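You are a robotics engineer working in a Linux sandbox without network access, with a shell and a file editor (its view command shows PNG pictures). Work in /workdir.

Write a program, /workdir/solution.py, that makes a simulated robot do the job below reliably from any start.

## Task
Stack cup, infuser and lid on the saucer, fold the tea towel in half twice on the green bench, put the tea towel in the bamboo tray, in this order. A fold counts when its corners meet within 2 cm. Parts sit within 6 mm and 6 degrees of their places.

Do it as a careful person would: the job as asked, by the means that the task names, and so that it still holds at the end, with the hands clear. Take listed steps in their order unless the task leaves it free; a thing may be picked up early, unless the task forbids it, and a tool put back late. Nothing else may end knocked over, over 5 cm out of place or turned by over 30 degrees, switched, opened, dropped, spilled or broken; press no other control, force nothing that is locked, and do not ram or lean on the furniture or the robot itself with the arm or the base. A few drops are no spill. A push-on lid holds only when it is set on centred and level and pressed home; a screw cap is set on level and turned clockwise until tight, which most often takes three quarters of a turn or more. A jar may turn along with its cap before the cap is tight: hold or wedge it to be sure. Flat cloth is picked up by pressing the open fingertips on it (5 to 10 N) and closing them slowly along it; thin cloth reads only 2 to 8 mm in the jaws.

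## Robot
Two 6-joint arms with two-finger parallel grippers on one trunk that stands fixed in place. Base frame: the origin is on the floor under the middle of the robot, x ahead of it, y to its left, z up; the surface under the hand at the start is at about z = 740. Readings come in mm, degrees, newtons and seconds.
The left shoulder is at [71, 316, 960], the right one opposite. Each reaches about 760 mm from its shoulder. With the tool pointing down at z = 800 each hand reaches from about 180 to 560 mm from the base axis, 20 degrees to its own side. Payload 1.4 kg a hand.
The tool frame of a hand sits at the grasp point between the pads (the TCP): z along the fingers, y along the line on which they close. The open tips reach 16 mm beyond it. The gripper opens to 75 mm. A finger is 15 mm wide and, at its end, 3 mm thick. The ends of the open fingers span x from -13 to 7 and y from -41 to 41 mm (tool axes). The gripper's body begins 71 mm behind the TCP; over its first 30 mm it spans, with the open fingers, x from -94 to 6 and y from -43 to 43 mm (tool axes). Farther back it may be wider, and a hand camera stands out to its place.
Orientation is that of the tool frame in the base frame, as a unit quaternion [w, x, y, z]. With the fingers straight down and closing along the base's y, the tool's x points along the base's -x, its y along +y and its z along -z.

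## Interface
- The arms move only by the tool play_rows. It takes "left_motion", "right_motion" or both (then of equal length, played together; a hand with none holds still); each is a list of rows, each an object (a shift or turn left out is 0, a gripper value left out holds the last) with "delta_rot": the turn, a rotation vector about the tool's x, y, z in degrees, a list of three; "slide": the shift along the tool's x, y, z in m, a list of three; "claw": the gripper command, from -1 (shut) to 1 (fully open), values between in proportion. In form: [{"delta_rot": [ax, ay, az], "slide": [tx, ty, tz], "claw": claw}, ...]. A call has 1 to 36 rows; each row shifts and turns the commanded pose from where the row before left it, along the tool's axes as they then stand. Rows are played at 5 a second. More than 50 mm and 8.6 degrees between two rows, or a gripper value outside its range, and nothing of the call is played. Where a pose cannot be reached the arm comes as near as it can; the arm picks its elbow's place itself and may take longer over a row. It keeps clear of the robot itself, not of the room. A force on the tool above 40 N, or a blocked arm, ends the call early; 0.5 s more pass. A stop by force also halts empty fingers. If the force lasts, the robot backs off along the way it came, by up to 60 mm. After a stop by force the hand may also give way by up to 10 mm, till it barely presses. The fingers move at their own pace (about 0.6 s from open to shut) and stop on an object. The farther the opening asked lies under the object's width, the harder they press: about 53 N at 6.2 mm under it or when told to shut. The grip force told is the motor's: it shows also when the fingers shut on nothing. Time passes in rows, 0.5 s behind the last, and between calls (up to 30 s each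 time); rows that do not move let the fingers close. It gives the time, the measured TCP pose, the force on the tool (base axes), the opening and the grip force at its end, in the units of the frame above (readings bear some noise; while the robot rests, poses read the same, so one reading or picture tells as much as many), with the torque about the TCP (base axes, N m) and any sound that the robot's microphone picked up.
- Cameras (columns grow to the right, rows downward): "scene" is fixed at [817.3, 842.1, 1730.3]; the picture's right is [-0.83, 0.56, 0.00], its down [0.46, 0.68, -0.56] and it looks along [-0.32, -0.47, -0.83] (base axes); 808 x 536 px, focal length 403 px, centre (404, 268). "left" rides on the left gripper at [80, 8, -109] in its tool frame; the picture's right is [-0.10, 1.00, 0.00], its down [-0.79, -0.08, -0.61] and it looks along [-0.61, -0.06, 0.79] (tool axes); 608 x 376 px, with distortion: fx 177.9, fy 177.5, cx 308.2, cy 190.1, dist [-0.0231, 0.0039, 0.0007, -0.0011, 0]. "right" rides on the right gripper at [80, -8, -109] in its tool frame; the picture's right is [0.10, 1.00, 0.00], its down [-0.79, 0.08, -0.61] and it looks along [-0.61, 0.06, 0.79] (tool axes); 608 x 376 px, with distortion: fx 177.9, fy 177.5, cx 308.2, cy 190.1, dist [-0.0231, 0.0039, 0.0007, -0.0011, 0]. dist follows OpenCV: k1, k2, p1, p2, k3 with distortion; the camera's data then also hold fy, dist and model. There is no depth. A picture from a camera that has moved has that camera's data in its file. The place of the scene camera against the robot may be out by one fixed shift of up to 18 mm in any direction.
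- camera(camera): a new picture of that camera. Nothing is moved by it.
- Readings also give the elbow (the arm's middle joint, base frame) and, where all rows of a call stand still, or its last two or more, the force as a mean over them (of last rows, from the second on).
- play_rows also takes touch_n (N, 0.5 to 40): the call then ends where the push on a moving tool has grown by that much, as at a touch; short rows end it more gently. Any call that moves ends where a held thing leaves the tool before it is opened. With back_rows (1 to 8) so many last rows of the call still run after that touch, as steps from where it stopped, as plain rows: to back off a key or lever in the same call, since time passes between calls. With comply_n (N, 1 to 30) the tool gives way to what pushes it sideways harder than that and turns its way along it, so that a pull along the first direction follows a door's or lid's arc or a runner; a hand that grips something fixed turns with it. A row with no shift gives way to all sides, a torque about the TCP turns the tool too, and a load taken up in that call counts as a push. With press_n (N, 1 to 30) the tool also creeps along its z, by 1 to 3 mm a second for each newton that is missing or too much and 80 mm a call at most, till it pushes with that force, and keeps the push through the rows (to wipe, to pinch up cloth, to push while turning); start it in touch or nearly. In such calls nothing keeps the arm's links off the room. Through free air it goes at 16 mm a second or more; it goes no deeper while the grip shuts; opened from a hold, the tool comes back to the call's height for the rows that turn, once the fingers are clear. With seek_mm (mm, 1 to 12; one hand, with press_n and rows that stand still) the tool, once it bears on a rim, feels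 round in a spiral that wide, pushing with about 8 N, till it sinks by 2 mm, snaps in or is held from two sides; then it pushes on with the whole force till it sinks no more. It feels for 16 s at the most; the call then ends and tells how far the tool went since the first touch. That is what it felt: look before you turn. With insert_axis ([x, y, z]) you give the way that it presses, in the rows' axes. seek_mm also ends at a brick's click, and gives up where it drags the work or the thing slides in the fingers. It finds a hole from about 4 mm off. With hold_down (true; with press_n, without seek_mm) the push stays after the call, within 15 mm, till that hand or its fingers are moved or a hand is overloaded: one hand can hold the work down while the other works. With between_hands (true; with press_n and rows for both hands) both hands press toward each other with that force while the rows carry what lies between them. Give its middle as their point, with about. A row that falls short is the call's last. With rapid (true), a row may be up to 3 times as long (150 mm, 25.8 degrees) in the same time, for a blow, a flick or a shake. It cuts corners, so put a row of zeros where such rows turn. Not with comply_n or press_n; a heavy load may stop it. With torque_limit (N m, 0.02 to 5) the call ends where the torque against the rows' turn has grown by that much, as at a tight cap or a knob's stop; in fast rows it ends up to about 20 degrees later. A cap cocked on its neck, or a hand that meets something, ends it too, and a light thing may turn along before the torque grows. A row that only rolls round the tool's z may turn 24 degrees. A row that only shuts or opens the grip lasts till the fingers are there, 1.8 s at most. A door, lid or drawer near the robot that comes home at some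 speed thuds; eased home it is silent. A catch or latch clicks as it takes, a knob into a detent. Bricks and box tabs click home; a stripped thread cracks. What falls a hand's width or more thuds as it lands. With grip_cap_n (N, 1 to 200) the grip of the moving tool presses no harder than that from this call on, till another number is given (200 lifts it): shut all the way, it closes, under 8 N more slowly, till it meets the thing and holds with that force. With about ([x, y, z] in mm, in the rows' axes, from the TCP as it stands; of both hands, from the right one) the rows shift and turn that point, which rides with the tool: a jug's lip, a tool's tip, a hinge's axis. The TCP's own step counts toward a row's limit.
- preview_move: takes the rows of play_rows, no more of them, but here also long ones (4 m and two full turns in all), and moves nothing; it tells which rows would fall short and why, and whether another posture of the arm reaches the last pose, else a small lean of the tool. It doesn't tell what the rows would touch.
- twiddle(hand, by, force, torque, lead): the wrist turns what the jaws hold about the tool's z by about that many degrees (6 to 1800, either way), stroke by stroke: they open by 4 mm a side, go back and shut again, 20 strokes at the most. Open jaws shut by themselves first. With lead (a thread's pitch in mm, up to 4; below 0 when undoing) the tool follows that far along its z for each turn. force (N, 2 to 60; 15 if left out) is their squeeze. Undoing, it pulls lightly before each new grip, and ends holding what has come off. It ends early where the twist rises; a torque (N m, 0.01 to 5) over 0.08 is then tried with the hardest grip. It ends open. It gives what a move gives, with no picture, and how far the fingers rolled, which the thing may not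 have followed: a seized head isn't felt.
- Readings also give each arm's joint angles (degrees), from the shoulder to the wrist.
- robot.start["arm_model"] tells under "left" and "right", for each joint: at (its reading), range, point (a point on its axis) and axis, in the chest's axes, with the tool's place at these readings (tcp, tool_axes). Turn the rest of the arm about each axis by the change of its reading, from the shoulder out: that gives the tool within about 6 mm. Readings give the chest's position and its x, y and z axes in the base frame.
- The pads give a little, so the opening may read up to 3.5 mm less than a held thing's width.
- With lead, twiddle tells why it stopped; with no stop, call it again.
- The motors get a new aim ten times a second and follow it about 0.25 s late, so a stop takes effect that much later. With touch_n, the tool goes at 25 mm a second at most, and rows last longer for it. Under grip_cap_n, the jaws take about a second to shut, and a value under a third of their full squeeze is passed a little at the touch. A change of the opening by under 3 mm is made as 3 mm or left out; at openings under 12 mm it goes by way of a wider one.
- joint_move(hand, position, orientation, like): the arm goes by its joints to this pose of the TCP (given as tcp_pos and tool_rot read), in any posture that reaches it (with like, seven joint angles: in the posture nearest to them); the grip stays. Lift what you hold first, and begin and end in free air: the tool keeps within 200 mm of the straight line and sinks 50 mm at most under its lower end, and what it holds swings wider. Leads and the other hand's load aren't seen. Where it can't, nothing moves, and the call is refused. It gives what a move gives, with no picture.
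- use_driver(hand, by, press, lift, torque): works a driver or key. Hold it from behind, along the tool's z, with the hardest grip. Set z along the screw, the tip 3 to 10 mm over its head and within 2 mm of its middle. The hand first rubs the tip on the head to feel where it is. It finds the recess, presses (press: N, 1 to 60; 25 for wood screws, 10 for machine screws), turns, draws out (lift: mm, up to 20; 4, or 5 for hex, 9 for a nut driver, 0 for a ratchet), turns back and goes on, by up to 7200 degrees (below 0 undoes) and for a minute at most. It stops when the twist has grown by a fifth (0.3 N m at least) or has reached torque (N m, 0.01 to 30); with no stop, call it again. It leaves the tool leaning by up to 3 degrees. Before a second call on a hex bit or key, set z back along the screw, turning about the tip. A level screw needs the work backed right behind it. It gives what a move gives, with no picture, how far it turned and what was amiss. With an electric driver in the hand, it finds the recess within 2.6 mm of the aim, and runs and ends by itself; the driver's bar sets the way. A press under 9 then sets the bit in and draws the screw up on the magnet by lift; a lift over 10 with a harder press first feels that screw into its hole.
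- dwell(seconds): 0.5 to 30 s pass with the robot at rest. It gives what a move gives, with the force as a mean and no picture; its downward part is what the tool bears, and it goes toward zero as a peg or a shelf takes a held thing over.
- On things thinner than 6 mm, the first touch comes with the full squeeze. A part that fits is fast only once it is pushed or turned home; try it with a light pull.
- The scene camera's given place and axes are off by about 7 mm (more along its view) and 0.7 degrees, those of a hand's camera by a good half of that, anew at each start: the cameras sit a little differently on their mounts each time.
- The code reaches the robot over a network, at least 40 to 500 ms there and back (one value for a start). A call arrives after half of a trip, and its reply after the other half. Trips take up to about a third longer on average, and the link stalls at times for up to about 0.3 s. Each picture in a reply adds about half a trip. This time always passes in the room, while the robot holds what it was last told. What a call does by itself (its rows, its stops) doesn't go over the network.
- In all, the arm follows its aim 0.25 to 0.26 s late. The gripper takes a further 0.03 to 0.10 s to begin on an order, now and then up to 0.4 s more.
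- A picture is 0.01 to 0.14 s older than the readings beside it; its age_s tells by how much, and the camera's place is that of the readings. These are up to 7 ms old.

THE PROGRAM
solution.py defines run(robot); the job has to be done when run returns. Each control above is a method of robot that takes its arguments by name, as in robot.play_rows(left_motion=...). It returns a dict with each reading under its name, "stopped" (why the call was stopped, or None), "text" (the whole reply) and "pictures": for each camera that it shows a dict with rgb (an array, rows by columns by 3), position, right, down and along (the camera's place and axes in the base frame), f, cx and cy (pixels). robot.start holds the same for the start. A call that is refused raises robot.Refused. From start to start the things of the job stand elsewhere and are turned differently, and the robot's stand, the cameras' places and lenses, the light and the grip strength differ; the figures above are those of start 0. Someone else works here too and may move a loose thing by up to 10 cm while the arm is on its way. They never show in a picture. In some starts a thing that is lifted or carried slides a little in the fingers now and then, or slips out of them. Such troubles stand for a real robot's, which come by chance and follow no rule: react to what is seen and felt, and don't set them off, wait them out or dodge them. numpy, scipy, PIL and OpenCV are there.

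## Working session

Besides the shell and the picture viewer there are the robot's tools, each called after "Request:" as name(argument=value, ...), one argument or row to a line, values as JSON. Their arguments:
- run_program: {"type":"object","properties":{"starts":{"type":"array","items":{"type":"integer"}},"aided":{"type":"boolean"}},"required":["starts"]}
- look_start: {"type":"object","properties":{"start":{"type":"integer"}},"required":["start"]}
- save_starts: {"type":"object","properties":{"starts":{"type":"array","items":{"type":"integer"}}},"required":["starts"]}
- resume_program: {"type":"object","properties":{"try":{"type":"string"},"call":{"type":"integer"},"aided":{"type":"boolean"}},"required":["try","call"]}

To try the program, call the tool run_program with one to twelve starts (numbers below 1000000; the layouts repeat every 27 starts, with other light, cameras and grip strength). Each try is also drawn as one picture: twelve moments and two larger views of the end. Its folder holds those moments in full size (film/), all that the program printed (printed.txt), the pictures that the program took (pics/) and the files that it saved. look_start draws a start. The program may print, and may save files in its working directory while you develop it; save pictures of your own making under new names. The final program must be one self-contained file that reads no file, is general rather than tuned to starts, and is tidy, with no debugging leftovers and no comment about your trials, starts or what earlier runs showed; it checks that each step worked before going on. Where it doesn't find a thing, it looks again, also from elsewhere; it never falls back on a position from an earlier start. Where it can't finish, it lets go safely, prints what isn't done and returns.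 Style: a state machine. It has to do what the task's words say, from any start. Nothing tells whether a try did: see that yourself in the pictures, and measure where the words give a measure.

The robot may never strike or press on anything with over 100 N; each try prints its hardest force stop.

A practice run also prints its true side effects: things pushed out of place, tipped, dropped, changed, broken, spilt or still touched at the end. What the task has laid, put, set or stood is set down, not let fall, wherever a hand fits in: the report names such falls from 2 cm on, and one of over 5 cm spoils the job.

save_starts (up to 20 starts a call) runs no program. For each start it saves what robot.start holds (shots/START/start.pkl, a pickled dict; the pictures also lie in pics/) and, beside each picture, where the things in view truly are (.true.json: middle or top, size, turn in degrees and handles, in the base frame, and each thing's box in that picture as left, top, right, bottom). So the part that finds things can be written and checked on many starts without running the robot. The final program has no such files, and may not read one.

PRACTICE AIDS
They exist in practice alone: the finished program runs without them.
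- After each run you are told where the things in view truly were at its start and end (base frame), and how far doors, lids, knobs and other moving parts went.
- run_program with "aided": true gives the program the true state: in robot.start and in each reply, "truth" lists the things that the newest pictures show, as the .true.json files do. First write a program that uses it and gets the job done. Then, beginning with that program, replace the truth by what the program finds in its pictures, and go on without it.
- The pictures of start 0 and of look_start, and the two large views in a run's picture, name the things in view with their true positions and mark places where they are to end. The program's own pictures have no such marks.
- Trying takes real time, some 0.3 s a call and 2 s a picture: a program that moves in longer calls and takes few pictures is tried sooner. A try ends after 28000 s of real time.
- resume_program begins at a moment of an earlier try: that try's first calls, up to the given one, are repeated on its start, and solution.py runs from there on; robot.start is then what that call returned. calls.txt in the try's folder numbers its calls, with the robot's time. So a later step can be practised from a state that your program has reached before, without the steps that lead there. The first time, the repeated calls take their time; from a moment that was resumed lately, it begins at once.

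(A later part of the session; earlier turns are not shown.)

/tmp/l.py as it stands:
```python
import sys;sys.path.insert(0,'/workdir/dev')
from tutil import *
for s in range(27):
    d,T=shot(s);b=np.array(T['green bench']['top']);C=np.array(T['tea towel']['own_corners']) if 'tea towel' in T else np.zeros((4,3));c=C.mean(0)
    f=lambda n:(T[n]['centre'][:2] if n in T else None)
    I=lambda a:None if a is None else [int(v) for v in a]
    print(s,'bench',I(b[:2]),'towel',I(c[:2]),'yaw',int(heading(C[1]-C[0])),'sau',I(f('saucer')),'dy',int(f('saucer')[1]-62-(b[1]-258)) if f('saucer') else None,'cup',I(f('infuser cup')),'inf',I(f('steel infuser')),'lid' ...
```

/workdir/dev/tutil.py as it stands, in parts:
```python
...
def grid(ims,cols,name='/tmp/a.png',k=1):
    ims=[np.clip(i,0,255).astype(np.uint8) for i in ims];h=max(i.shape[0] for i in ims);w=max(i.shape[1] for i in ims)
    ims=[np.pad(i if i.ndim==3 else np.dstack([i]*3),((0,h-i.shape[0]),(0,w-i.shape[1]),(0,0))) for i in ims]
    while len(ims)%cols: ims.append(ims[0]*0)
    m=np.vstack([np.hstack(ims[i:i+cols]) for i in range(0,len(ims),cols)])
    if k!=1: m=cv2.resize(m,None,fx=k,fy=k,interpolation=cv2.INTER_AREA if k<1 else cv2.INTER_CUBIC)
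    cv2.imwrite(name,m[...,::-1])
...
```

```bash
cd /workdir; cat src/f_stack.py src/d_outlines.py; cat dev/x1.py | sed -n 1,30p; grep -n "def level" -A28 dev/x4.py; grep -n "def bpose" -A12 dev/x4.py
```

```text
# ---------------------------------------------------------------------------- stacking

Grip = namedtuple("Grip", "radius depth opening release widths")
GRIPS = {CUP: Grip(34.0, 22.0, 30.0, 17.0, (0.8, 11.0)),
         INFUSER: Grip(0.0, 9.0, 67.0, 11.0, (51.0, 66.0)),
         LID: Grip(0.0, 14.5, 45.0, 19.0, (10.0, 20.0))}
FINGERTIP = np.array([[7.0, 0, TIP], [-8.0, 0, TIP]])
HOVER = 60.0
BORNE_OUT = 0.5
SWINGS = (0, 15, -15, 30, -30, 50, -50, 70, -70, 90, -90)


def grip_pose(part, yaw, tilt, side):
    """The tool's pose on a part that stands at the origin: on its middle, or on its rim."""
    grip, R = GRIPS[part], pointing_down(yaw, tilt)
    lowest = (FINGERTIP @ R.T)[:, 2].min()
    middle = R @ [-1.5 - 0.15 * grip.depth, 0, TIP - 0.5 * grip.depth]
    return Pose(np.r_[side * grip.radius * R[:2, 1] - middle[:2],
                      part.height - grip.depth - lowest], R)


class Stacker:
    """Finds the parts of the tea set and sets them on each other with the left hand."""

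    hand = "left"

    def __init__(self, body):
        self.body = body
        self.where = {}
        self.handle = 0.0
        self.stacked = 1
        self.held = self.taken_at = None

    @property
    def part(self):
        return STACK[self.stacked]

    @property
    def base(self):
        return STACK[self.stacked - 1]

    def blocks(self, *but):
        """The parts as things to keep clear of."""
        blocks = [Block(pose.p, 0.0, part.radius, pose.p[2] + part.height)
                  for part, pose in self.where.items() if part not in but]
        if CUP in self.where and CUP not in but:
            cup = self.where[CUP].p
            blocks.append(Block(cup + 50 * towards(self.handle), 0.0, 17.0, cup[2] + 62))
        return blocks

    def find_all(self, pictures):
        """Find the stack so far and the loose parts."""
        plan = Plan(self.body.calibration.bench.p, BENCH_HALF - 15, 5.0)
        places = plan.xy.reshape(-1, 2)
        for part in (SAUCER, CUP, LID, INFUSER):
            if part in STACK[1:self.stacked]:
                pose = upright(at(self.where[SAUCER].p, part.seat))
            else:
                pose, likeness = part.search(pictures, places)
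                if likeness < 0.35:
                    raise Trouble(f"the {part.name} is not to be seen")
                pose = part.fit(pictures, pose, 8, 1, 0.1)[0]
                places = places[norm(places - pose.p[:2]) > part.radius + 20]
            self.where[part] = pose
            part.hide(pictures, pose)
            if part is CUP and self.stacked == 1:
                self.handle = find_handle(pictures, pose)

    def measure(self, part, picture, sideways, upward, tilt=1.0):
        """Fit a standing part near where it was, past the others. Returns the pose found."""
        was, eye = self.where[part], picture.pose.p
        for other, pose in self.where.items():
            aside = norm(pose.p[:2] - was.p[:2]) > 25
            if norm(pose.p - eye) < norm(was.p - eye) if aside else other.seat > part.seat:
                other.hide([picture], pose)
        pose, share = part.fit([picture], was, sideways, upward, tilt)
        note("measure", part.name, share, pose.p - was.p, slant(pose))
        if share < BORNE_OUT:
            raise Trouble(f"the {part.name} is not where it was")
        self.where[part] = upright(pose.p)
        return pose

    def strain(self, tool, rise, opening):
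        """How awkward it is to take a pose and to rise from it; infinite where it can't be done."""
        poses = [tool, tool.shifted(rise * UP)]
        if not all(in_reach(self.hand, pose, 3.0) for pose in poses):
            return np.inf
        others = self.blocks(self.part, *STACK[:self.stacked])
        room = min(room_for(self.hand, tool, opening, others) + 4, room_for(
            self.hand, tool, opening, self.blocks(self.part) + [BENCH_BLOCK], fingers=False))
        if room < 5:
            return np.inf
        stretch = max(inverse(self.hand, pose)[1] for pose in poses)
        q = inverse(self.hand, tool)[0]
        return 2 * max(0, 30 - room) + max(0, stretch + 35) + 0.1 * (abs(q[4] - 90) + abs(q[5]))

    def ways_to_seat(self, held):
        """Poses of the part in its seat, turned so that the hand gets there; the best first."""
        seat = self.where[self.base].p + (self.part.seat - self.base.seat) * UP
        yaw = bearing(self.hand, seat) - heading(held.inverse().R[:, 1]) + 90
        poses = [Pose(seat, rot_z(yaw + more)) for more in SWINGS]
        ways = [(self.strain(pose @ held.inverse(), self.part.entry + 30, GRIPS[self.part].opening),
                 pose) for pose in poses]
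        return sorted(ways, key=lambda way: way[0])

    def choose_grip(self):
        """The tool's pose on the part with which both taking it and seating it come easiest."""
        part, foot = self.part, self.where[self.part]
        choices = []
        for tilt in range(0, 67, 3):
            for side in (1, -1) if part is CUP else (0,):
                seating = self.ways_to_seat(grip_pose(part, 0, tilt, side).inverse())[0][0]
                for more in SWINGS if np.isfinite(seating) else ():
                    yaw = bearing(self.hand, foot.p) + more
                    if part is not CUP or abs(wrap(yaw + 90 * side - self.handle)) > 65:
                        grip = grip_pose(part, yaw, tilt, side)
                        taking = self.strain(foot @ grip, HOVER, GRIPS[part].opening)
                        choices.append((taking + seating + 0.6 * tilt, grip, (tilt, more, side)))
        choices.sort(key=lambda choice: choice[0])
        for strain, grip, what in choices[:12]:
            tool = foot @ grip
            if np.isfinite(strain) and self.body.can({self.hand: swing(
                    self.hand, self.body.pose(self.hand), tool.shifted(HOVER * UP), 20, 8) + [tool]}):
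                note("grip", part.name, what, strain)
                return grip
        raise Trouble(f"the {part.name} is out of reach")

    def take(self):
        """Grip the next part and lift it a little."""
        body, hand, part = self.body, self.hand, self.part
        grip, tool = GRIPS[part], self.choose_grip()

        def over(height):
            return (self.where[part] @ tool).shifted(height * UP)

        body.travel({hand: over(HOVER)}, self.blocks(), grip.opening)
        self.measure(part, body.look(hand), 18, 5)
        body.lead({hand: [over(grip.depth + 10)]}, speed=80)
        self.measure(part, body.look(hand), 6, 3)
        body.settle({hand: over(grip.depth + 5)})
        body.lead({hand: [over(2)]}, speed=40)
        self.measure(part, body.look(hand), 4, 3)
        body.settle({hand: over(0)}, 1.0, 3)
        note("at grip", body.pose(hand).p - over(0).p)
        body.grip([hand], 0, 6.0)
        self.taken_at = self.where[part]
        self.held = body.pose(hand).inverse() @ self.taken_at
        note("closed", body.opening(hand), body.pose(hand).p - over(0).p)
        self.check_grip()
        stacked = norm(self.taken_at.p[:2] - self.where[self.base].p[:2]) < 25
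        body.lead({hand: [body.pose(hand).shifted((25 + stacked * part.entry) * UP)]}, speed=60)
        self.see_held()

    def check_grip(self):
        low, high = GRIPS[self.part].widths
        if not low < self.body.opening(self.hand) < high:
            raise Trouble(f"the {self.part.name} is not in the grip")

    def see_held(self):
        """Measure how the part sits in the hand, in which it may have slid or swung."""
        self.check_grip()
        picture = self.body.look(self.hand)
        tool, pad = self.body.pose(self.hand), upright([0, 0, TIP - 6])
        fits = []
        for angle in (0, 4, -4, 8, -8, 14, -14):
            swung = tool @ Pose(pad.p, rot_y(angle)) @ pad.inverse() @ self.held
            pose, share = self.part.fit([picture], swung, 5, 8, 4)
            fits.append((share - 0.004 * abs(angle), pose))
        share, pose = max(fits, key=lambda fit: fit[0])
        note("held", self.part.name, share, (tool @ self.held).twist_to(pose), slant(pose))
        if share < 0.8 * BORNE_OUT:
            raise Trouble(f"the {self.part.name} has shifted in the grip")
        self.held, self.where[self.part] = tool.inverse() @ pose, pose
        return picture

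    def carrying(self, goal, height):
        """The part's poses on its way to a goal: level at this height, then up beside the goal."""
        start = self.body.pose(self.hand) @ self.held
        way = goal.p[:2] - start.p[:2]
        share = np.clip(1 - (self.part.radius + SAUCER.radius) / (norm(way) + 1e-6), 0, 1)
        beside, top = start.p[:2] + share * way, max(height, goal.p[2] - BENCH_Z)
        low = [at(start.p, height), at(beside, height)] if share else []
        corners = np.array([start.p, *low, at(beside, top), at(goal.p, top), goal.p])
        along = np.r_[0, np.cumsum(norm(np.diff(corners, axis=0)) + 1e-3)]
        marks = np.unique(np.r_[along, np.linspace(0, along[-1], 14)])[1:]
        spin = start.twist_to(goal)[3:]
        return [Pose(np.array([np.interp(mark, along, column) for column in corners.T]),
                     turn(spin * mark / along[-1]) @ start.R) for mark in marks]

    def carry(self, goals):
        """Bring the part to the first of these poses it can reach, no higher than it has to."""
        hand, part, others = self.hand, self.part, self.blocks(self.part)
        skirt = rings((65 if part is CUP else part.radius, 0), (0, 0), step=6)
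        for goal in goals:
            for height in (25, 45, 75, 95, 115):
                feet = self.carrying(goal, height)
                path = [foot @ self.held.inverse() for foot in feet]
                load = np.vstack([np.c_[foot.apply(skirt), np.zeros(len(skirt))] for foot in feet])
                if (all(block.gaps(load).min() > 7 for block in others)
                        and all(in_reach(hand, pose, 0.0) for pose in path)
                        and min(room_for(hand, pose, self.body.opening(hand), others)
                                for pose in path) > 5 and self.body.can({hand: path})):
                    note("carry", height)
                    self.body.lead({hand: path}, speed=130, spin=30)
                    return goal
        raise Trouble(f"no free way for the {part.name}")

    def seat(self):
        """Carry the held part to the stack, line it up, lower it and let go."""
        body, hand, part, base = self.body, self.hand, self.part, self.base
        ways = [pose.shifted((part.entry + 22) * UP)
                for strain, pose in self.ways_to_seat(self.held)[:5] if np.isfinite(strain)]
        turned = self.carry(ways).R

        def over(height):
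            foot = self.where[base].p + (part.seat - base.seat + height) * UP
            return Pose(foot, turned) @ self.held.inverse()

        self.measure(base, self.see_held(), 12, 4)
        for _ in range(4):
            body.lead({hand: [over(part.entry + 5)]}, speed=50)
            body.settle({hand: over(part.entry + 5)}, 1.0, 2)
            self.measure(base, self.see_held(), 4, 2)
            off = over(part.entry + 5).p - body.pose(hand).p
            note("off", off)
            if norm(off[:2]) < 1.2:
                break
        for height in (*np.linspace(part.entry, 1, 2 + int(part.entry / 20)), -2.5):
            body.move({hand: [over(height)]}, speed=30)
            note("down", body.pose(hand).p - over(0).p, body.state[hand + "_wrist_force"])
        self.see_held()
        note("before release", self.where[part].p - self.where[base].p)
        self.let_go()
        self.stacked += 1

    def let_go(self):
        """Open the fingers and draw them up and clear."""
        body, hand, part = self.body, self.hand, self.part
        foot = body.pose(hand) @ self.held
        self.where[part], self.held = upright(foot.p), None
        if part is CUP:
            self.handle += heading(foot.R[:, 0])
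        body.grip([hand], body.opening(hand) + GRIPS[part].release, 5.0)
        body.move({hand: [body.pose(hand).shifted(50 * UP)]}, speed=60)

    def put_back(self):
        """Set the held part down where it was taken, or else where it is, and let go."""
        body, hand = self.body, self.hand
        if (body.pose(hand) @ self.held).p[2] > self.taken_at.p[2] + 10:
            try:
                self.carry([self.taken_at.shifted(22 * UP)])
            except Trouble as trouble:
                print(trouble)
            drop = (body.pose(hand) @ self.held).p[2] - BENCH_Z + 3
            body.move({hand: [body.pose(hand).shifted(-drop * UP)]}, speed=25, touch_n=8)
        self.let_go()

    def sits_well(self):
        """Whether the topmost part sits level, centred and fully down."""
        part, picture = self.base, self.body.look(self.hand)
        pose = self.measure(part, picture, 8, 6, 6)
        off = pose.p - self.measure(SAUCER, picture, 8, 4).p - part.seat * UP
        note("SEATED", part.name, off, slant(pose))
        return norm(off[:2]) < 4.5 and off[2] < 3.5 and slant(pose) < 4.5

    def follow_stack(self, pictures):
        """Find the saucer anew, and with it what stands on it."""
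        for part in STACK[self.stacked:]:
            part.hide(pictures, self.where[part])
        places = Plan(self.where[SAUCER].p, (130, 130), 4.0).xy.reshape(-1, 2)
        pose, likeness = SAUCER.search(pictures, places)
        if likeness < 0.3:
            raise Trouble("the saucer is not to be seen")
        pose = SAUCER.fit(pictures, pose, 8, 1, 0.1)[0]
        for part in STACK[:self.stacked]:
            self.where[part] = upright(at(pose.p, part.seat))


# ---------------------------------------------------------------------------- the towel and the tray

class Outline:
    """A flat thing with four corners: near right, far right, far left, near left."""

    def __init__(self, corners):
        self.corners = corners
        self.middle = corners.mean(0)
        self.depths = norm(corners[[1, 2]] - corners[[0, 3]])
        self.widths = norm(corners[[3, 2]] - corners[[0, 1]])
        self.ahead = unit(np.cross(corners[2] + corners[3] - corners[0] - corners[1], UP)
                          + corners[1] + corners[2] - corners[0] - corners[3])
        self.yaw = heading(self.ahead)

    @classmethod
    def find(cls, pictures, bench, colour, thickness, mark=None):
        """The largest patch of a colour on the bench, if need be near pixels of a second one."""
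        plan = Plan(bench.p, BENCH_HALF - 4, 4.0)
        patch = plan.mean(pictures, colour, thickness / 2) > 0.5
        if mark:
            marks = cv2.blur(plan.mean(pictures, mark, thickness / 2), (13, 13))
            patch &= marks > 0.12
        patch = cv2.morphologyEx(patch.astype(np.uint8), cv2.MORPH_CLOSE, np.ones((3, 3)))
        patch = cv2.morphologyEx(patch, cv2.MORPH_OPEN, np.ones((7, 7)))
        _, labels, stats, _ = cv2.connectedComponentsWithStats(patch)
        areas = stats[1:, cv2.CC_STAT_AREA] * plan.cell ** 2
        if not (areas > 8000).any():
            return None
        box = cv2.boxPoints(cv2.minAreaRect(
            plan.xy[labels == 1 + np.argmax(areas)].astype(np.float32)))
        order = np.argsort([wrap(heading(corner - box.mean(0))) for corner in box])
        corners = np.array([at(corner, 0) for corner in box[order]])
        turns = [cls(np.roll(corners, k, axis=0)) for k in range(4)]
        return min(turns, key=lambda turned: abs(turned.yaw)).fit(pictures, colour, thickness, 12)

    def fit(self, pictures, colour, thickness, spread):
        """The outline, with corners that may be off by about so much, refined on its edges."""
        steps = np.linspace(0.08, 0.92, 22)[:, None, None]
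        shares = ((1 - steps) * np.eye(4) + steps * np.roll(np.eye(4), 1, axis=1)).reshape(-1, 4)
        sides = np.tile(np.roll(self.corners, -1, axis=0) - self.corners, (len(steps), 1))

        def moved(shifts):
            return self.corners + np.c_[shifts.reshape(4, 2), np.zeros(4)]

        def rim(picture, shifts):
            points = shares @ moved(shifts)
            averted = np.cross(sides, picture.pose.p - points)[:, 2] > 0
            return points + thickness * averted[:, None] * UP

        def residuals(shifts):
            return np.concatenate([
                ((picture.project(rim(picture, shifts)[rows]) - pixels) * normal).sum(1)
                for picture, (rows, pixels, normal) in zip(pictures, found)])

        shifts = np.zeros(8)
        for reach, scale in ((8, 3.0), (5, 1.5), (3, 1.0)):
            found = [picture.edges(rim(picture, shifts), rim(picture, shifts) + unit(sides), reach,
                                   getattr(picture, colour)) for picture in pictures]
            if sum(len(edges[0]) for edges in found) < 15:
                break
            shifts = robust_fit(residuals, shifts, 0, np.eye(8) / spread ** 2, scale)[0]
        return Outline(moved(shifts))

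    def point(self, ahead, left):
        """The point so far ahead of and to the left of the middle, by shares of the half sides."""
        weights = np.prod(1 + rectangle([ahead, left])[:, :2], axis=1) / 4
        return weights @ self.corners
from xr import *
def mis(f,C):
    if C is None: return '?'
    if f.folds==0: return f"near{I(C[0]-C[3])} far{I(C[1]-C[2])}"
    return f"outer{I(C[2]-C[3])} inner{I(C[1]-C[0])} x{I(C[:,0]-C[3,0])} y{I(C[:,1]-C[3,1])} gap {max(norm(a-c) for a in C for c in C):.0f}"
def W(b): return [b.opening(h) for h in HANDS]
def steps(b,f,cams=()):
    f.grasps={h:on_tips(tips(b.pose(h)),0,b.pose(h).R) for h in HANDS};paths=f.laying(f.grasps,1,0)
    for k in range(9):
        b.lead({h:[p[k]] for h,p in paths.items()},speed=120);C=peek(f's{k}',*cams);print(k,len(b.robot.log),I(tips(b.pose('left'))),W(b),mis(f,C),I(C[:,2]-740))
    b.grip(HANDS,26);print('open',mis(f,peek('open',*cams)))
    b.move({h:[b.pose(h).shifted(6*f.fold.way+45*UP)] for h in HANDS},speed=150);print('off',mis(f,peek('off',*cams)),peek.t['top_z'])
def run(robot): launch(robot,globals())
def lay1(b,f,spine=-105,trail=(20,6),ease=(1,0),dz=(0,0),more=0,speed=70,rel=26,post=None):
    core.SPINE_Y=spine;core.FOLDS=(core.FOLDS[0]._replace(trail=dict(zip(HANDS,trail))),core.FOLDS[1])
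    G={h:on_tips(tips(b.pose(h)),0,b.pose(h).R) for h in HANDS};f.grasps=G
    paths=f.plan_laying(G,{h:[] for h in HANDS});way=f.fold.way
    for h,d in zip(HANDS,dz):
        paths[h][-2:]=[p.shifted(d*UP) for p in paths[h][-2:]]
    print([[round(np.degrees(np.arcsin(p.R[1,2]))) for p in paths[h]] for h in HANDS])
    b.lead({h:p[:3] for h,p in paths.items()},speed=120);b.lead({h:p[3:-2] for h,p in paths.items()},speed=120);print('down',mis(f,peek('down')))
    b.lead({h:p[-2:] for h,p in paths.items()},speed=speed);print('drag',[I(tips(b.pose(h))) for h in HANDS],mis(f,peek('drag',*HANDS)))
    for m in post or ():
        st=b.move({h:[b.pose(h).shifted(np.array(d,float))] for h,d in zip(HANDS,m)},speed=speed);print(m,st or '',mis(f,peek('post')))
    b.grip(HANDS,rel);b.move({h:[b.pose(h).shifted(6*way+45*UP)] for h in HANDS},speed=150);print('off',len(b.robot.log),mis(f,peek('off',*HANDS)),peek.t['top_z'])
def retreat(b,f):
    b.move({h:[b.pose(h).shifted(np.array([0,60*SIDE[h],60.]))] for h in HANDS})
def f2(b,f,Wd=48,F=7,ino=35,ins=25,tilt=22,re=None,sur=False,way=1,cams=('left',),trail=30,lay=True,hands=('left',)):
    f.folds=1;core.FOLDS=(core.FOLDS[0],Fold(towards(0 if way>0 else 180),F,dict(left=trail,right=trail)))
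    if sur: retreat(b,f);f.survey()
119:def level(b,P,pr,Wd,free,n=8,tol=.45):
120-    """lean pressed hands until both fingers bear; returns log"""
121-    log=[];H={k:0. for k in P};prev={k:0 for k in P};step={k:.5 for k in P}
122-    for _ in range(n):
123-        rows={};m={}
124-        for k,p in P.items():
125-            out=unit(p.R[:,1]*[1,1,0]);ax=np.cross(UP,out)
126-            m[k]=(np.dot(b.state[k+'_moment'],ax)-free[k]-.015*np.dot(b.state[k+'_wrist_force'],out))/(max(6,b.state[k+'_wrist_force'][2])*(Wd+3)/2000)
127-            if m[k]*prev[k]<0: step[k]*=.6
128-            prev[k]=m[k];d=step[k]*np.sign(m[k])*(abs(m[k])>tol);H[k]+=d
129-            rows[k]=[{'delta_rot':(np.degrees(d/Wd)*ax@p.R).tolist()}]+[{}]*2
130-        log.append('/'.join(f'{x:.1f}' for x in m.values()))
131-        if max(map(abs,m.values()))<=tol: break
132-        b.play(rows,**pr)
133-    return ' '.join(log)+' h '+'/'.join(f'{x:.1f}' for x in H.values())
134-def pb(b,f,trials,away=True):
135-    h='left';o=f.towel
136-    if away: b.move({'right':[b.pose('right').shifted(np.array([-40,-130,60.]))]})
137-    for k in trials:
138-        F,pace,tilt,Wd,bal,ino=[k.get(*a) for a in(('F',14),('pace',10),('tilt',22),('W',48),('bal',1),('ino',35))]
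139-        C0=peek('before');c=(C0[[0,1]].mean(0)+C0[[2,3]].mean(0))/2;a=unit(C0[2]-C0[3])
140-        P={h:on_tips(c-ino*np.cross(UP,a)+k.get('dx',0)*a,0,pointing_down(heading(a)-90,tilt))};ax=np.cross(UP,unit(P[h].R[:,1]*[1,1,0]))
141-        b.move(direct(raised(P,30)),opening=Wd);free={h:np.dot(b.state[h+'_moment'],ax)};pr=f.press(P,F);lg=level(b,P,pr,Wd,free,8 if bal else 1,.45 if bal else 9)
142-        if 'cap' in k: b.play({h:[{'claw':-1}]+[{}]*15},grip_cap_n=k['cap'],**pr);b.play({h:[{}]*2},grip_cap_n=200,**pr)
143-        else: b.grip([h],0,pace,**pr)
144-        C=peek('pinched',h);d=(C-C0)@a
145-        print(k,'stag',I((C0[[0,1]]-C0[[3,2]])@a),I((C0[[0,1]]-C0[[3,2]])[:,1]),lg,'w',b.opening(h),'| bottom',I(d[[0,1]]),'top',I(d[[3,2]]),'tip',I((tips(b.pose(h))-tips(P[h]))@a))
146-        b.grip([h],Wd,pace,**pr);b.move({h:[P[h].shifted(40*UP)]})
26:def bpose(inner,out,R,width,h):
27-    lean=turn(np.degrees(np.arcsin(h/(max(width,22)+1.5)))*np.cross(UP,out));R=lean@R
28-    low=FINGERTIP[np.argmin((FINGERTIP@R.T)[:,2])]
29-    return Pose(inner+width/2*(lean@out)-R@low,R)
30-def bite(b,f,inner,out,R,Wd,h,F=14,hand='right',goal=.4,step=.45,stages=(.8,.62,.45)):
31-    ax=np.cross(UP,out);P=lambda w,h:bpose(inner+2*UP,out,R,w,h)
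32-    b.move({hand:[P(Wd,h).shifted(25*UP)]},opening=Wd);free=np.dot(b.state[hand+'_moment'],ax);pr=f.press({hand:P(Wd,h)},F);log=[]
33-    def share(w): return (np.dot(b.state[hand+'_moment'],ax)-free-.015*np.dot(b.state[hand+'_wrist_force'],out)*1)/(b.state[hand+'_wrist_force'][2]*(w+3)/2000)
34-    def balance(w,h,n):
35-        for _ in range(n):
36-            m=share(w);log.append(f'{w:.0f}/{h:.1f}:{m:.1f}')
37-            if abs(m-goal)<.4: break
38-            h1=h+step*np.sign(m-goal)*min(1,abs(m-goal)/.6);b.play({hand:[row(P(w,h),P(w,h1))]+[{}]*2},**pr);h=h1
```

```bash
cd /workdir
for r in 095 096 097 098; do for d in runs/${r}_*; do echo == $d; cut -c1-230 $d/printed.txt; done; done; python3 /tmp/l.py
```

```text
== runs/095_start17
VARIANT dict(run='091_start17',call=40,do='slack',cams=('left',),spine=-110,trail=(8,6),pts=((-235,258),(-205,228),(-185,215),(-215,200),(-195,185),(-140,150),(-70,95),(-35,50),(-25,24),(-15,24),(-8,24),(0,24),(7,24)))
[[1, 0, 0, 0, 0, 0, 1, 2, 5, 7, 7, 7, 7, 7, 7], [9, 21, 41, 33, 29, 33, 30, 14, 3, 5, 5, 5, 5, 5, 5]] True
45 -235 258 hands [-234,-235] bottom [-225,-236] [27,25] top [-232,-252] [58,68] near[-7,-7,-31] far[-10,-16,-43]
48 -205 228 hands [-203,-211] bottom [-202,-222] [1,1] top [-206,-228] [29,42] near[-6,-4,-28] far[-8,-6,-41]
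51 -185 215 hands [-184,-187] bottom [-206,-220] [1,1] top [-186,-208] [14,16] near[-7,20,-13] far[-7,13,-15]
54 -215 200 hands [-213,-213] bottom [-204,-225] [1,1] top [-200,-225] [3,9] near[-10,4,-2] far[-8,0,-8]
57 -195 185 hands [-193,-200] bottom [-206,-223] [1,2] top [-201,-225] [3,1] near[-10,5,-2] far[-4,-1,1]
60 -140 150 hands [-138,-143] bottom [-203,-223] [1,1] top [-213,-229] [1,3] near[-5,-10,0] far[-7,-5,-2]
63 -70 95 hands [-68,-70] bottom [-208,-221] [1,1] top [-218,-223] [1,3] near[-5,-10,0] far[-4,-2,-2]
66 -35 50 hands [-33,-35] bottom [-208,-221] [1,1] top [-218,-223] [1,3] near[-5,-10,0] far[-4,-2,-2]
69 -25 24 hands [-24,-27] bottom [-208,-221] [1,1] top [-217,-222] [1,3] near[-5,-9,0] far[-4,-1,-2]
72 -15 24 hands [-13,-18] bottom [-208,-221] [1,1] top [-207,-215] [3,2] near[-3,1,-2] far[-2,6,-1]
75 -8 24 hands [-7,-9] bottom [-208,-220] [1,2] top [-200,-207] [3,3] near[-3,8,-2] far[-3,13,-1]
78 0 24 hands [2,-2] bottom [-208,-220] [1,2] top [-192,-199] [3,2] near[-4,16,-2] far[-4,21,0]
81 7 24 hands [9,4] bottom [-206,-213] [1,2] top [-186,-191] [3,2] near[-2,20,-2] far[-3,22,0]
laid 83 near[-2,20,-2] far[-4,22,0] 757.0
== runs/096_start17
VARIANT dict(run='091_start17',call=75,at=40,do='seq',steps=[('rel',{}),('e3',dict(cams=('left','right')))])
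surveyed 83 near[-3,8,-2] far[-3,13,-1]
corner in 5.4
106 near[-3,8,-2] far[-3,13,-1] w [4.8, 2.4] moved bottom [[19,2],[-14,-2]] top [[18,-1],[-13,-2]]
hang z [21,19,22,25]
off 118 [4.8, 2.1] outer[14,-3,-4] inner[1,-9,-2] x[-1,0,14,0] y[10,1,-3,0] gap 20 774.0
== runs/097_start17
VARIANT dict(run='096_start17',call=106,do='l2',pts=((209,167,0),(185,135,.2),(120,99,.5),(75,52,.8),(50,26,1),(35,24,1),(20,22,1),(10,12,1),(0,5,1)))
[[-1, -1, -1, 5, 13, 20, 26, 21, 21, 21, 17], [0, 0, 0, 6, 14, 22, 23, 23, 18, 18, 18]]
108 209 167 163 x [4,-14,-15,2] y [15,11,0,2] z [18,17,20,22]
110 50 26 27 x [142,137,121,140] y [7,-2,-10,-2] z [3,1,1,4]
112 35 24 22 x [145,140,125,142] y [7,-4,-11,-2] z [3,1,1,5]
114 20 22 24 x [144,141,126,142] y [10,-2,-10,0] z [3,1,1,6]
116 10 12 13 x [146,145,129,144] y [6,-8,-15,-4] z [3,1,1,6]
118 0 5 10 x [144,143,127,142] y [5,-9,-16,-5] z [3,1,1,6]
off 120 outer[15,-10,-5] inner[1,-14,-2] x[-2,-1,15,0] y[10,-4,-10,0] gap 26 772.0
== runs/098_start17
VARIANT dict(run='096_start17',call=106,do='l2',way=-1,trail=40,pts=((209,167,0),(185,135,.1),(120,99,.4),(75,52,.8),(50,26,1),(35,24,1),(20,22,1),(10,12,1),(0,5,1)))
[[1, 1, 5, 4, 15, 28, 35, 35, 35, 35, 35], [0, 0, 5, 4, 15, 29, 37, 37, 37, 37, 37]]
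108 209 167 163 x [-15,1,2,-12] y [13,8,-3,-1] z [16,13,17,20]
110 50 26 25 x [137,144,141,126] y [11,6,-2,-2] z [1,4,6,1]
112 35 24 21 x [140,145,142,129] y [13,9,0,-1] z [1,4,6,1]
114 20 22 22 x [140,145,142,129] y [13,9,1,0] z [1,4,6,1]
116 10 12 14 x [142,147,143,132] y [15,11,2,2] z [1,4,6,1]
118 0 5 10 x [144,148,144,133] y [14,9,-2,0] z [2,5,6,1]
off 120 outer[10,-2,5] inner[4,-4,4] x[10,14,10,0] y[13,9,-2,0] gap 17 773.0
0 bench [595, 50] towel [421, 46] yaw -3 sau [477, 398] dy 544 cup [308, 425] inf [432, 558] lid [693, 327] L [174, 531, 1024] R [274, 15, 957]
1 bench [495, -50] towel [337, -51] yaw -2 sau [372, 409] dy 655 cup [217, 299] inf [336, 251] lid [661, 382] L [308, 245, 958] R [274, 5, 958]
2 bench [545, 50] towel [424, 60] yaw 0 sau [454, 390] dy 536 cup [258, 361] inf [590, 336] lid [391, 543] L [299, 361, 1032] R [271, 26, 958]
3 bench [545, 0] towel [471, 16] yaw 1 sau [475, 334] dy 530 cup [268, 405] inf [715, 350] lid [452, 471] L [351, 294, 978] R [272, -16, 958]
4 bench [545, -200] towel [385, -202] yaw 1 sau [438, 134] dy 530 cup [281, 247] inf [660, 63] lid [560, 215] L [310, 123, 1003] R [294, -157, 1003]
5 bench [595, 50] towel [427, 63] yaw 4 sau [473, 415] dy 561 cup [319, 376] inf [652, 495] lid [688, 261] L [319, 369, 995] R [272, -7, 958]
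6 bench [545, -50] towel [429, -54] yaw 0 sau [333, 410] dy 656 cup [327, 246] inf [656, 260] lid [629, 418] L [324, 224, 979] R [268, -55, 1001]
7 bench [545, 50] towel [452, 55] yaw 6 sau [441, 368] dy 514 cup [276, 360] inf [682, 299] lid [537, 513] L [178, 530, 994] R [273, -9, 958]
8 bench [545, -50] towel [397, -29] yaw -3 sau [486, 256] dy 502 cup [264, 371] inf [743, 234] lid [476, 386] L [374, 283, 957] R [322, -86, 958]
9 bench [495, 0] towel [351, 26] yaw -2 sau [403, 325] dy 521 cup [216, 439] inf [615, 293] lid [432, 503] L [321, 286, 1001] R [273, 7, 958]
10 bench [595, 0] towel [443, 15] yaw 3 sau [479, 338] dy 534 cup [338, 399] inf [713, 211] lid [514, 471] L [201, 518, 959] R [272, -20, 959]
11 bench [495, -50] towel [336, -19] yaw 0 sau [363, 295] dy 541 cup [215, 260] inf [627, 168] lid [457, 450] L [214, 510, 957] R [270, -44, 958]
12 bench [545, -100] towel [390, -106] yaw 0 sau [291, 284] dy 580 cup [503, 393] inf [667, 73] lid [657, 306] L [344, 194, 958] R [268, -54, 984]
13 bench [595, -50] towel [490, -47] yaw 6 sau [355, 435] dy 681 cup [320, 268] inf [667, 305] lid [548, 328] L [360, 251, 958] R [268, -55, 958]
14 bench [595, 0] towel [417, 13] yaw -2 sau [454, 385] dy 581 cup [322, 310] inf [652, 352] lid [570, 512] L [283, 276, 990] R [273, 8, 959]
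15 bench [495, -50] towel [341, -20] yaw 3 sau [374, 298] dy 544 cup [215, 325] inf [579, 139] lid [489, 474] L [324, 227, 988] R [270, -24, 959]
16 bench [595, 0] towel [507, -8] yaw 1 sau [516, 313] dy 509 cup [318, 414] inf [720, 327] lid [512, 450] L [307, 302, 1012] R [269, -48, 958]
17 bench [545, 0] towel [378, -2] yaw 1 sau [460, 343] dy 539 cup [242, 377] inf [599, 383] lid [731, 358] L [301, 255, 957] R [273, -22, 958]
18 bench [545, -100] towel [397, -107] yaw 2 sau [483, 215] dy 511 cup [241, 248] inf [700, 361] lid [716, 233] L [325, 224, 958] R [318, -99, 959]
19 bench [545, -50] towel [376, -58] yaw -2 sau [400, 442] dy 688 cup [330, 254] inf [613, 257] lid [542, 420] L [202, 517, 959] R [271, -26, 959]
20 bench [495, -50] towel [378, -41] yaw -3 sau [359, 265] dy 511 cup [213, 267] inf [640, 184] lid [363, 417] L [336, 204, 978] R [269, -47, 958]
21 bench [595, -100] towel [460, -94] yaw 0 sau [493, 241] dy 537 cup [328, 221] inf [675, 129] lid [557, 397] L [327, 223, 982] R [321, -94, 957]
22 bench [545, 0] towel [459, 31] yaw -14 sau [382, 490] dy 686 cup [291, 305] inf [534, 354] lid [660, 500] L [209, 614, 959] R [273, -1, 959]
23 bench [645, -150] towel [510, -144] yaw 0 sau [557, 174] dy 520 cup [374, 231] inf [737, 51] lid [531, 325] L [261, 462, 957] R [348, -182, 958]
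24 bench [595, -100] towel [445, -89] yaw 0 sau [469, 238] dy 534 cup [326, 282] inf [615, 227] lid [602, 385] L [236, 492, 957] R [317, -103, 958]
25 bench [545, -50] towel [387, -20] yaw 1 sau [457, 272] dy 518 cup [269, 379] inf [635, 170] lid [646, 341] L [317, 270, 1004] R [272, -32, 982]
26 bench [495, -100] towel [336, -109] yaw -1 sau [366, 341] dy 637 cup [212, 256] inf [593, 196] lid [615, 346] L [341, 268, 959] R [399, -301, 959]
```

```bash
cd /workdir; cat /tmp/vs.py; cat /tmp/t.py; python3 - <<'E'
import pickle,sys
sys.path.insert(0,'dev')
from tutil import *
d=pickle.load(open('runs/095_start17/data.pkl','rb'));print([(p['call'],p['cam']) for p in d['pics']][-16:])
d2=pickle.load(open('runs/096_start17/data.pkl','rb'));print([(p['call'],p['cam'],p['tag']) for p in d2['pics']])
g=lambda d,c:[p for p in d['pics'] if p['call']==c][0]['rgb']
ims=[[p for p in d['pics'] if p['cam']=='left'][k]['rgb'] for k in(8,10)]+[p['rgb'] for p in d2['pics'] if p['cam']=='left'][:2]
grid(ims,2,k=1.3)
E
```

```text
# vs RUNS calls cols : towel crops by call number (rectified top view for scene; flipped for hands)
import sys,glob;sys.path.insert(0,'/workdir/dev')
from tutil import *
ims=[]
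for run,calls in zip(sys.argv[1].split(','),sys.argv[2].split('/')):
    d=pickle.load(open(sorted(glob.glob(f'/workdir/runs/{run}*/data.pkl'),key=len)[0],'rb'))
    for c in calls.split(','):
        cam=c[0] if c[0] in 'slr' else None;n=int(c.lstrip('slr'))
        p=min([p for p in d['pics'] if cam is None or p['cam'][0]==cam],key=lambda p:abs(p['call']-n));im=np.clip(np.array(p['rgb'])*1.2,0,255).astype(np.uint8)
        if p['cam']=='scene':
            t=tr(p['truth']).get('tea towel') if p['truth'] else None;c=Picture(p,campose(p)).project(np.array([t['centre']]))[0].astype(int) if t else np.array([400,268])
            im=np.pad(im,((100,100),(100,100),(0,0)))[c[1]+35:c[1]+165,c[0]+10:c[0]+190];im=cv2.resize(im,(400,290),interpolation=cv2.INTER_CUBIC)
        else: im=np.ascontiguousarray(im[::-1,::-1][86:376,104:504])
        cv2.putText(im,f"{run} {p['cam'][0]}{p['call']} {p['tag']}",(5,14),0,.5,(255,255,0),1);ims.append(im)
grid(ims,int(sys.argv[3]))
# t RUNS cam tags cols [zoom]: hand crops by tag
import sys,glob;sys.path.insert(0,'/workdir/dev')
from tutil import *
ims=[];z=len(sys.argv)>5
for run in sys.argv[1].split(','):
    d=pickle.load(open(sorted(glob.glob(f'/workdir/runs/{run}*/data.pkl'),key=len)[0],'rb'))
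    for p in d['pics']:
        if p['cam'][0] not in sys.argv[2] or p['tag'] not in sys.argv[3].split(','): continue
        im=np.clip(np.array(p['rgb'])*1.3,0,255).astype(np.uint8)
        if p['cam']=='scene':
            t=tr(p['truth']).get('tea towel') if p['truth'] else None;c=Picture(p,campose(p)).project(np.array([t['centre']]))[0].astype(int) if t else np.array([400,268])
            im=np.pad(im,((100,100),(100,100),(0,0)))[c[1]+45:c[1]+155,c[0]+25:c[0]+175]
        else: im=im[::-1,::-1][150:282,210:390] if z else im[::-1,::-1][120:340,150:450]
        im=cv2.resize(np.ascontiguousarray(im),(300,220),interpolation=cv2.INTER_CUBIC)
        cv2.putText(im,f"{run} {p['cam'][0]}{p['call']} {p['tag']}",(5,14),0,.45,(255,255,0),1);ims.append(im)
grid(ims,int(sys.argv[4]))
[(63, 'scene'), (65, 'left'), (66, 'scene'), (68, 'left'), (69, 'scene'), (71, 'left'), (72, 'scene'), (74, 'left'), (75, 'scene'), (77, 'left'), (78, 'scene'), (80, 'left'), (81, 'scene'), (84, 'left'), (85, 'right'), (86, 'scene')]
[(81, 'left', ''), (82, 'right', ''), (83, 'scene', ''), (84, 'scene', 'laid'), (85, 'scene', 'before'), (86, 'left', 'before'), (87, 'right', 'before'), (88, 'scene', 'before'), (91, 'left', 'hover'), (92, 'right', 'hover'), (93, 'scene', 'hover'), (100, 'left', 'pressed'), (101, 'right', 'pressed'), (102, 'scene', 'pressed'), (104, 'left', 'pinched'), (105, 'right', 'pinched'), (106, 'scene', 'pinched'), (109, 'left', 'hang'), (110, 'right', 'hang'), (111, 'scene', 'hang'), (114, 'left', 'drag'), (115, 'right', 'drag'), (116, 'scene', 'drag'), (119, 'left', 'off'), (120, 'right', 'off'), (121, 'scene', 'off')]
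```

View /tmp/a.png

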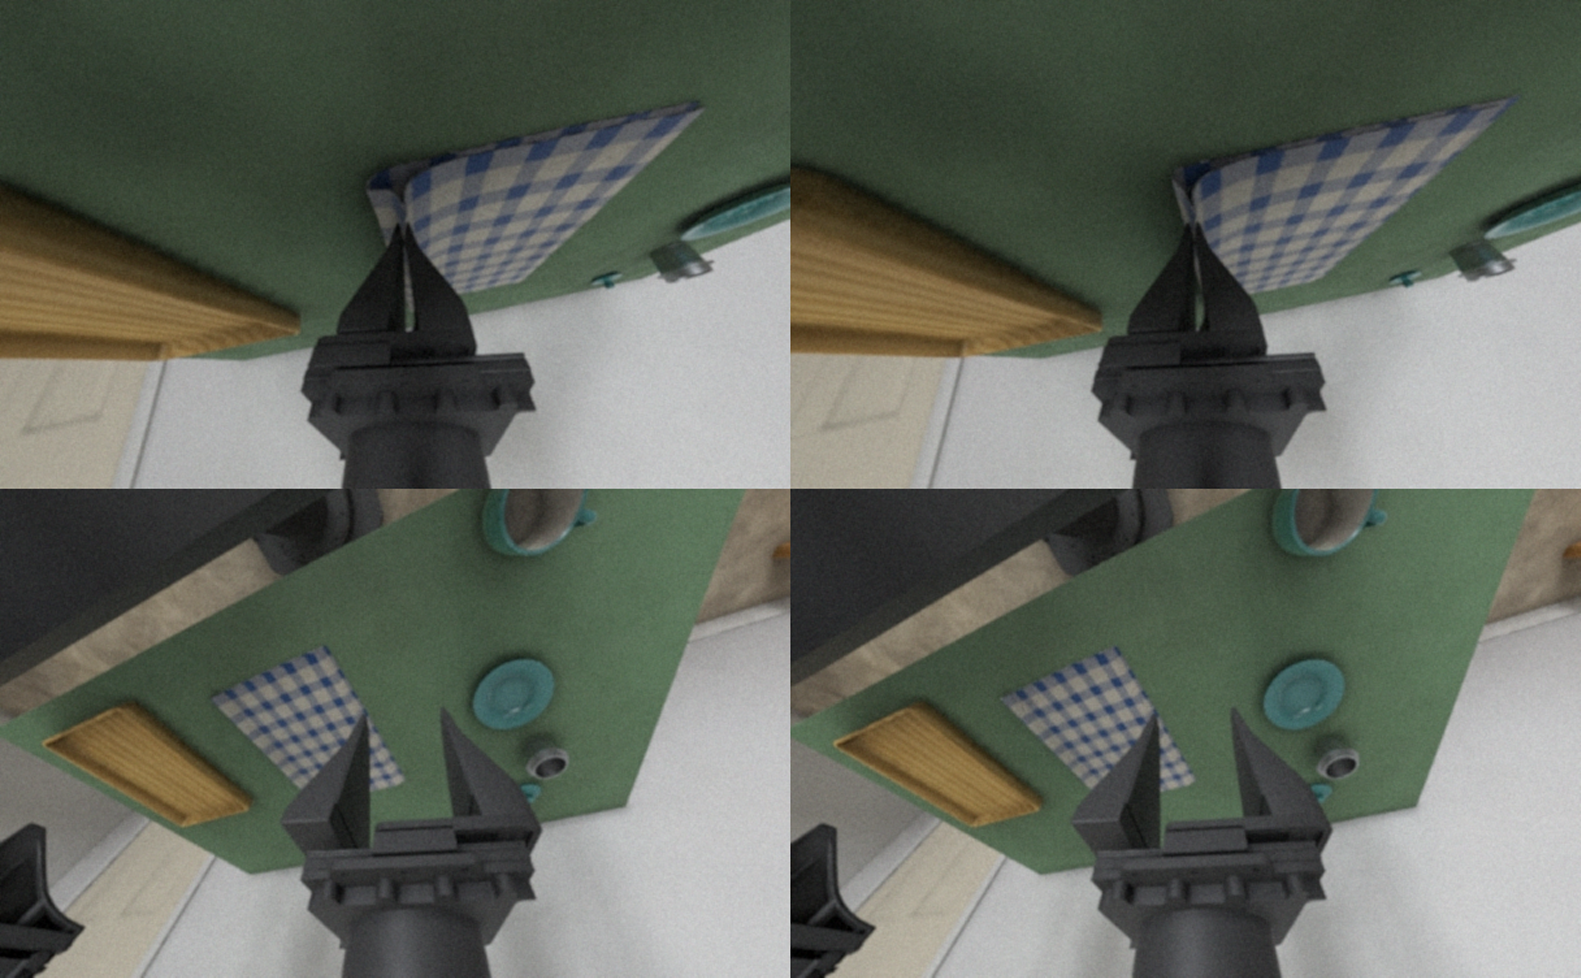

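```bash
cd /workdir
cat > dev/queue.txt <<'E'
dict(run='096_start17',call=106,do='l2',way=-1,trail=50,end=385,pts=((209,167,1),(185,135,1),(120,99,1),(75,52,1),(50,26,1),(20,20,1),(0,10,1)),show=20)
dict(run='096_start17',call=106,do='l2',way=-1,trail=60,end=400,pts=((209,167,.5),(185,135,.8),(120,99,1),(75,52,1),(50,26,1),(20,20,1),(0,14,1)),show=20)
E
cat solution.py
```

```text
import sys;sys.path.insert(0,'/workdir/dev')
from x6 import run
```

Request:
resume_program(
  try="096_start17",
  call=106,
  aided=true,
)

```text
start 17: the program ran to its end; ended at 119 s after 11 calls; force stops 0; side effects: none; picture: runs/099_start17/film.png
truly, at the start (base frame, mm): saucer middle [460.0, 343.0, 748.0], turned -80.0 degrees; infuser cup middle [242.0, 377.0, 776.0], turned 62.0 degrees; steel infuser middle [599.0, 383.0, 769.0], turned 141.0 degrees; cup lid middle [731.0, 358.0, 755.0], turned 56.0 degrees; tea towel middle [378.0, -3.0, 741.0], its own corners [[230.0, -234.0, 741.0], [540.0, -228.0, 741.0], [529.0, 230.0, 741.0], [215.0, 221.0, 743.0]], 99% lying open; green bench top [545.0, 0.0, 740.0], turned -90.0 degrees; linen tray top [395.0, -370.0, 745.0], turned -90.0 degrees; bamboo tray middle [395.0, -370.0, 755.0], turned -90.0 degrees
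truly, at the end (base frame, mm): saucer middle [460.0, 343.0, 748.0], turned -80.0 degrees; infuser cup middle [242.0, 377.0, 776.0], turned 62.0 degrees; steel infuser middle [599.0, 383.0, 769.0], turned 141.0 degrees; cup lid middle [731.0, 358.0, 755.0], turned 56.0 degrees; tea towel middle [449.0, -13.0, 745.0], its own corners [[526.0, 105.0, 742.0], [531.0, 94.0, 746.0], [525.0, 86.0, 747.0], [517.0, 93.0, 741.0]], 27% lying open; green bench top [545.0, 0.0, 740.0], turned -90.0 degrees; linen tray top [395.0, -370.0, 745.0], turned -90.0 degrees; bamboo tray middle [395.0, -370.0, 755.0], turned -90.0 degrees
VARIANT dict(run='096_start17',call=106,do='l2',way=-1,trail=50,end=385,pts=((209,167,1),(185,135,1),(120,99,1),(75,52,1),(50,26,1),(20,20,1),(0,10,1)),show=20)
[[1, 1, 43, 43, 43, 43, 43, 43, 43], [0, 0, 45, 45, 45, 45, 45, 45, 45]]
108 209 167 160 x [-3,8,7,-2] y [12,2,-2,1] z [13,13,24,16]
110 20 20 18 x [141,147,141,132] y [16,4,-3,3] z [2,6,7,1]
112 0 10 12 x [143,147,142,134] y [16,5,-3,4] z [2,6,7,1]
off 114 outer[8,-7,6] inner[5,-11,4] x[9,14,8,0] y[12,1,-7,0] gap 20 775.0
```

Request:
resume_program(
  try="096_start17",
  call=106,
  aided=true,
)

```text
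start 17: the program ran to its end; ended at 119 s after 11 calls; force stops 0; side effects: none; picture: runs/100_start17/film.png
truly, at the start (base frame, mm): saucer middle [460.0, 343.0, 748.0], turned -80.0 degrees; infuser cup middle [242.0, 377.0, 776.0], turned 62.0 degrees; steel infuser middle [599.0, 383.0, 769.0], turned 141.0 degrees; cup lid middle [731.0, 358.0, 755.0], turned 56.0 degrees; tea towel middle [378.0, -3.0, 741.0], its own corners [[230.0, -234.0, 741.0], [540.0, -228.0, 741.0], [529.0, 230.0, 741.0], [215.0, 221.0, 743.0]], 99% lying open; green bench top [545.0, 0.0, 740.0], turned -90.0 degrees; linen tray top [395.0, -370.0, 745.0], turned -90.0 degrees; bamboo tray middle [395.0, -370.0, 755.0], turned -90.0 degrees
truly, at the end (base frame, mm): saucer middle [460.0, 343.0, 748.0], turned -80.0 degrees; infuser cup middle [242.0, 377.0, 776.0], turned 62.0 degrees; steel infuser middle [599.0, 383.0, 769.0], turned 141.0 degrees; cup lid middle [731.0, 358.0, 755.0], turned 56.0 degrees; tea towel middle [462.0, -11.0, 745.0], its own corners [[540.0, 109.0, 741.0], [542.0, 97.0, 742.0], [537.0, 88.0, 746.0], [526.0, 94.0, 741.0]], 27% lying open; green bench top [545.0, 0.0, 740.0], turned -90.0 degrees; linen tray top [395.0, -370.0, 745.0], turned -90.0 degrees; bamboo tray middle [395.0, -370.0, 755.0], turned -90.0 degrees
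VARIANT dict(run='096_start17',call=106,do='l2',way=-1,trail=60,end=400,pts=((209,167,.5),(185,135,.8),(120,99,1),(75,52,1),(50,26,1),(20,20,1),(0,14,1)),show=20)
[[1, 1, 27, 42, 50, 50, 50, 47, 47], [0, 0, 28, 44, 53, 53, 53, 53, 49]]
108 209 167 160 x [-5,9,14,-4] y [11,5,-4,-1] z [13,12,18,16]
110 20 20 17 x [120,141,133,119] y [16,4,-4,2] z [1,18,25,1]
112 0 14 14 x [143,146,141,130] y [20,8,-1,5] z [1,2,6,1]
off 114 outer[11,-6,5] inner[2,-12,1] x[14,16,11,0] y[15,3,-6,0] gap 22 770.0
```

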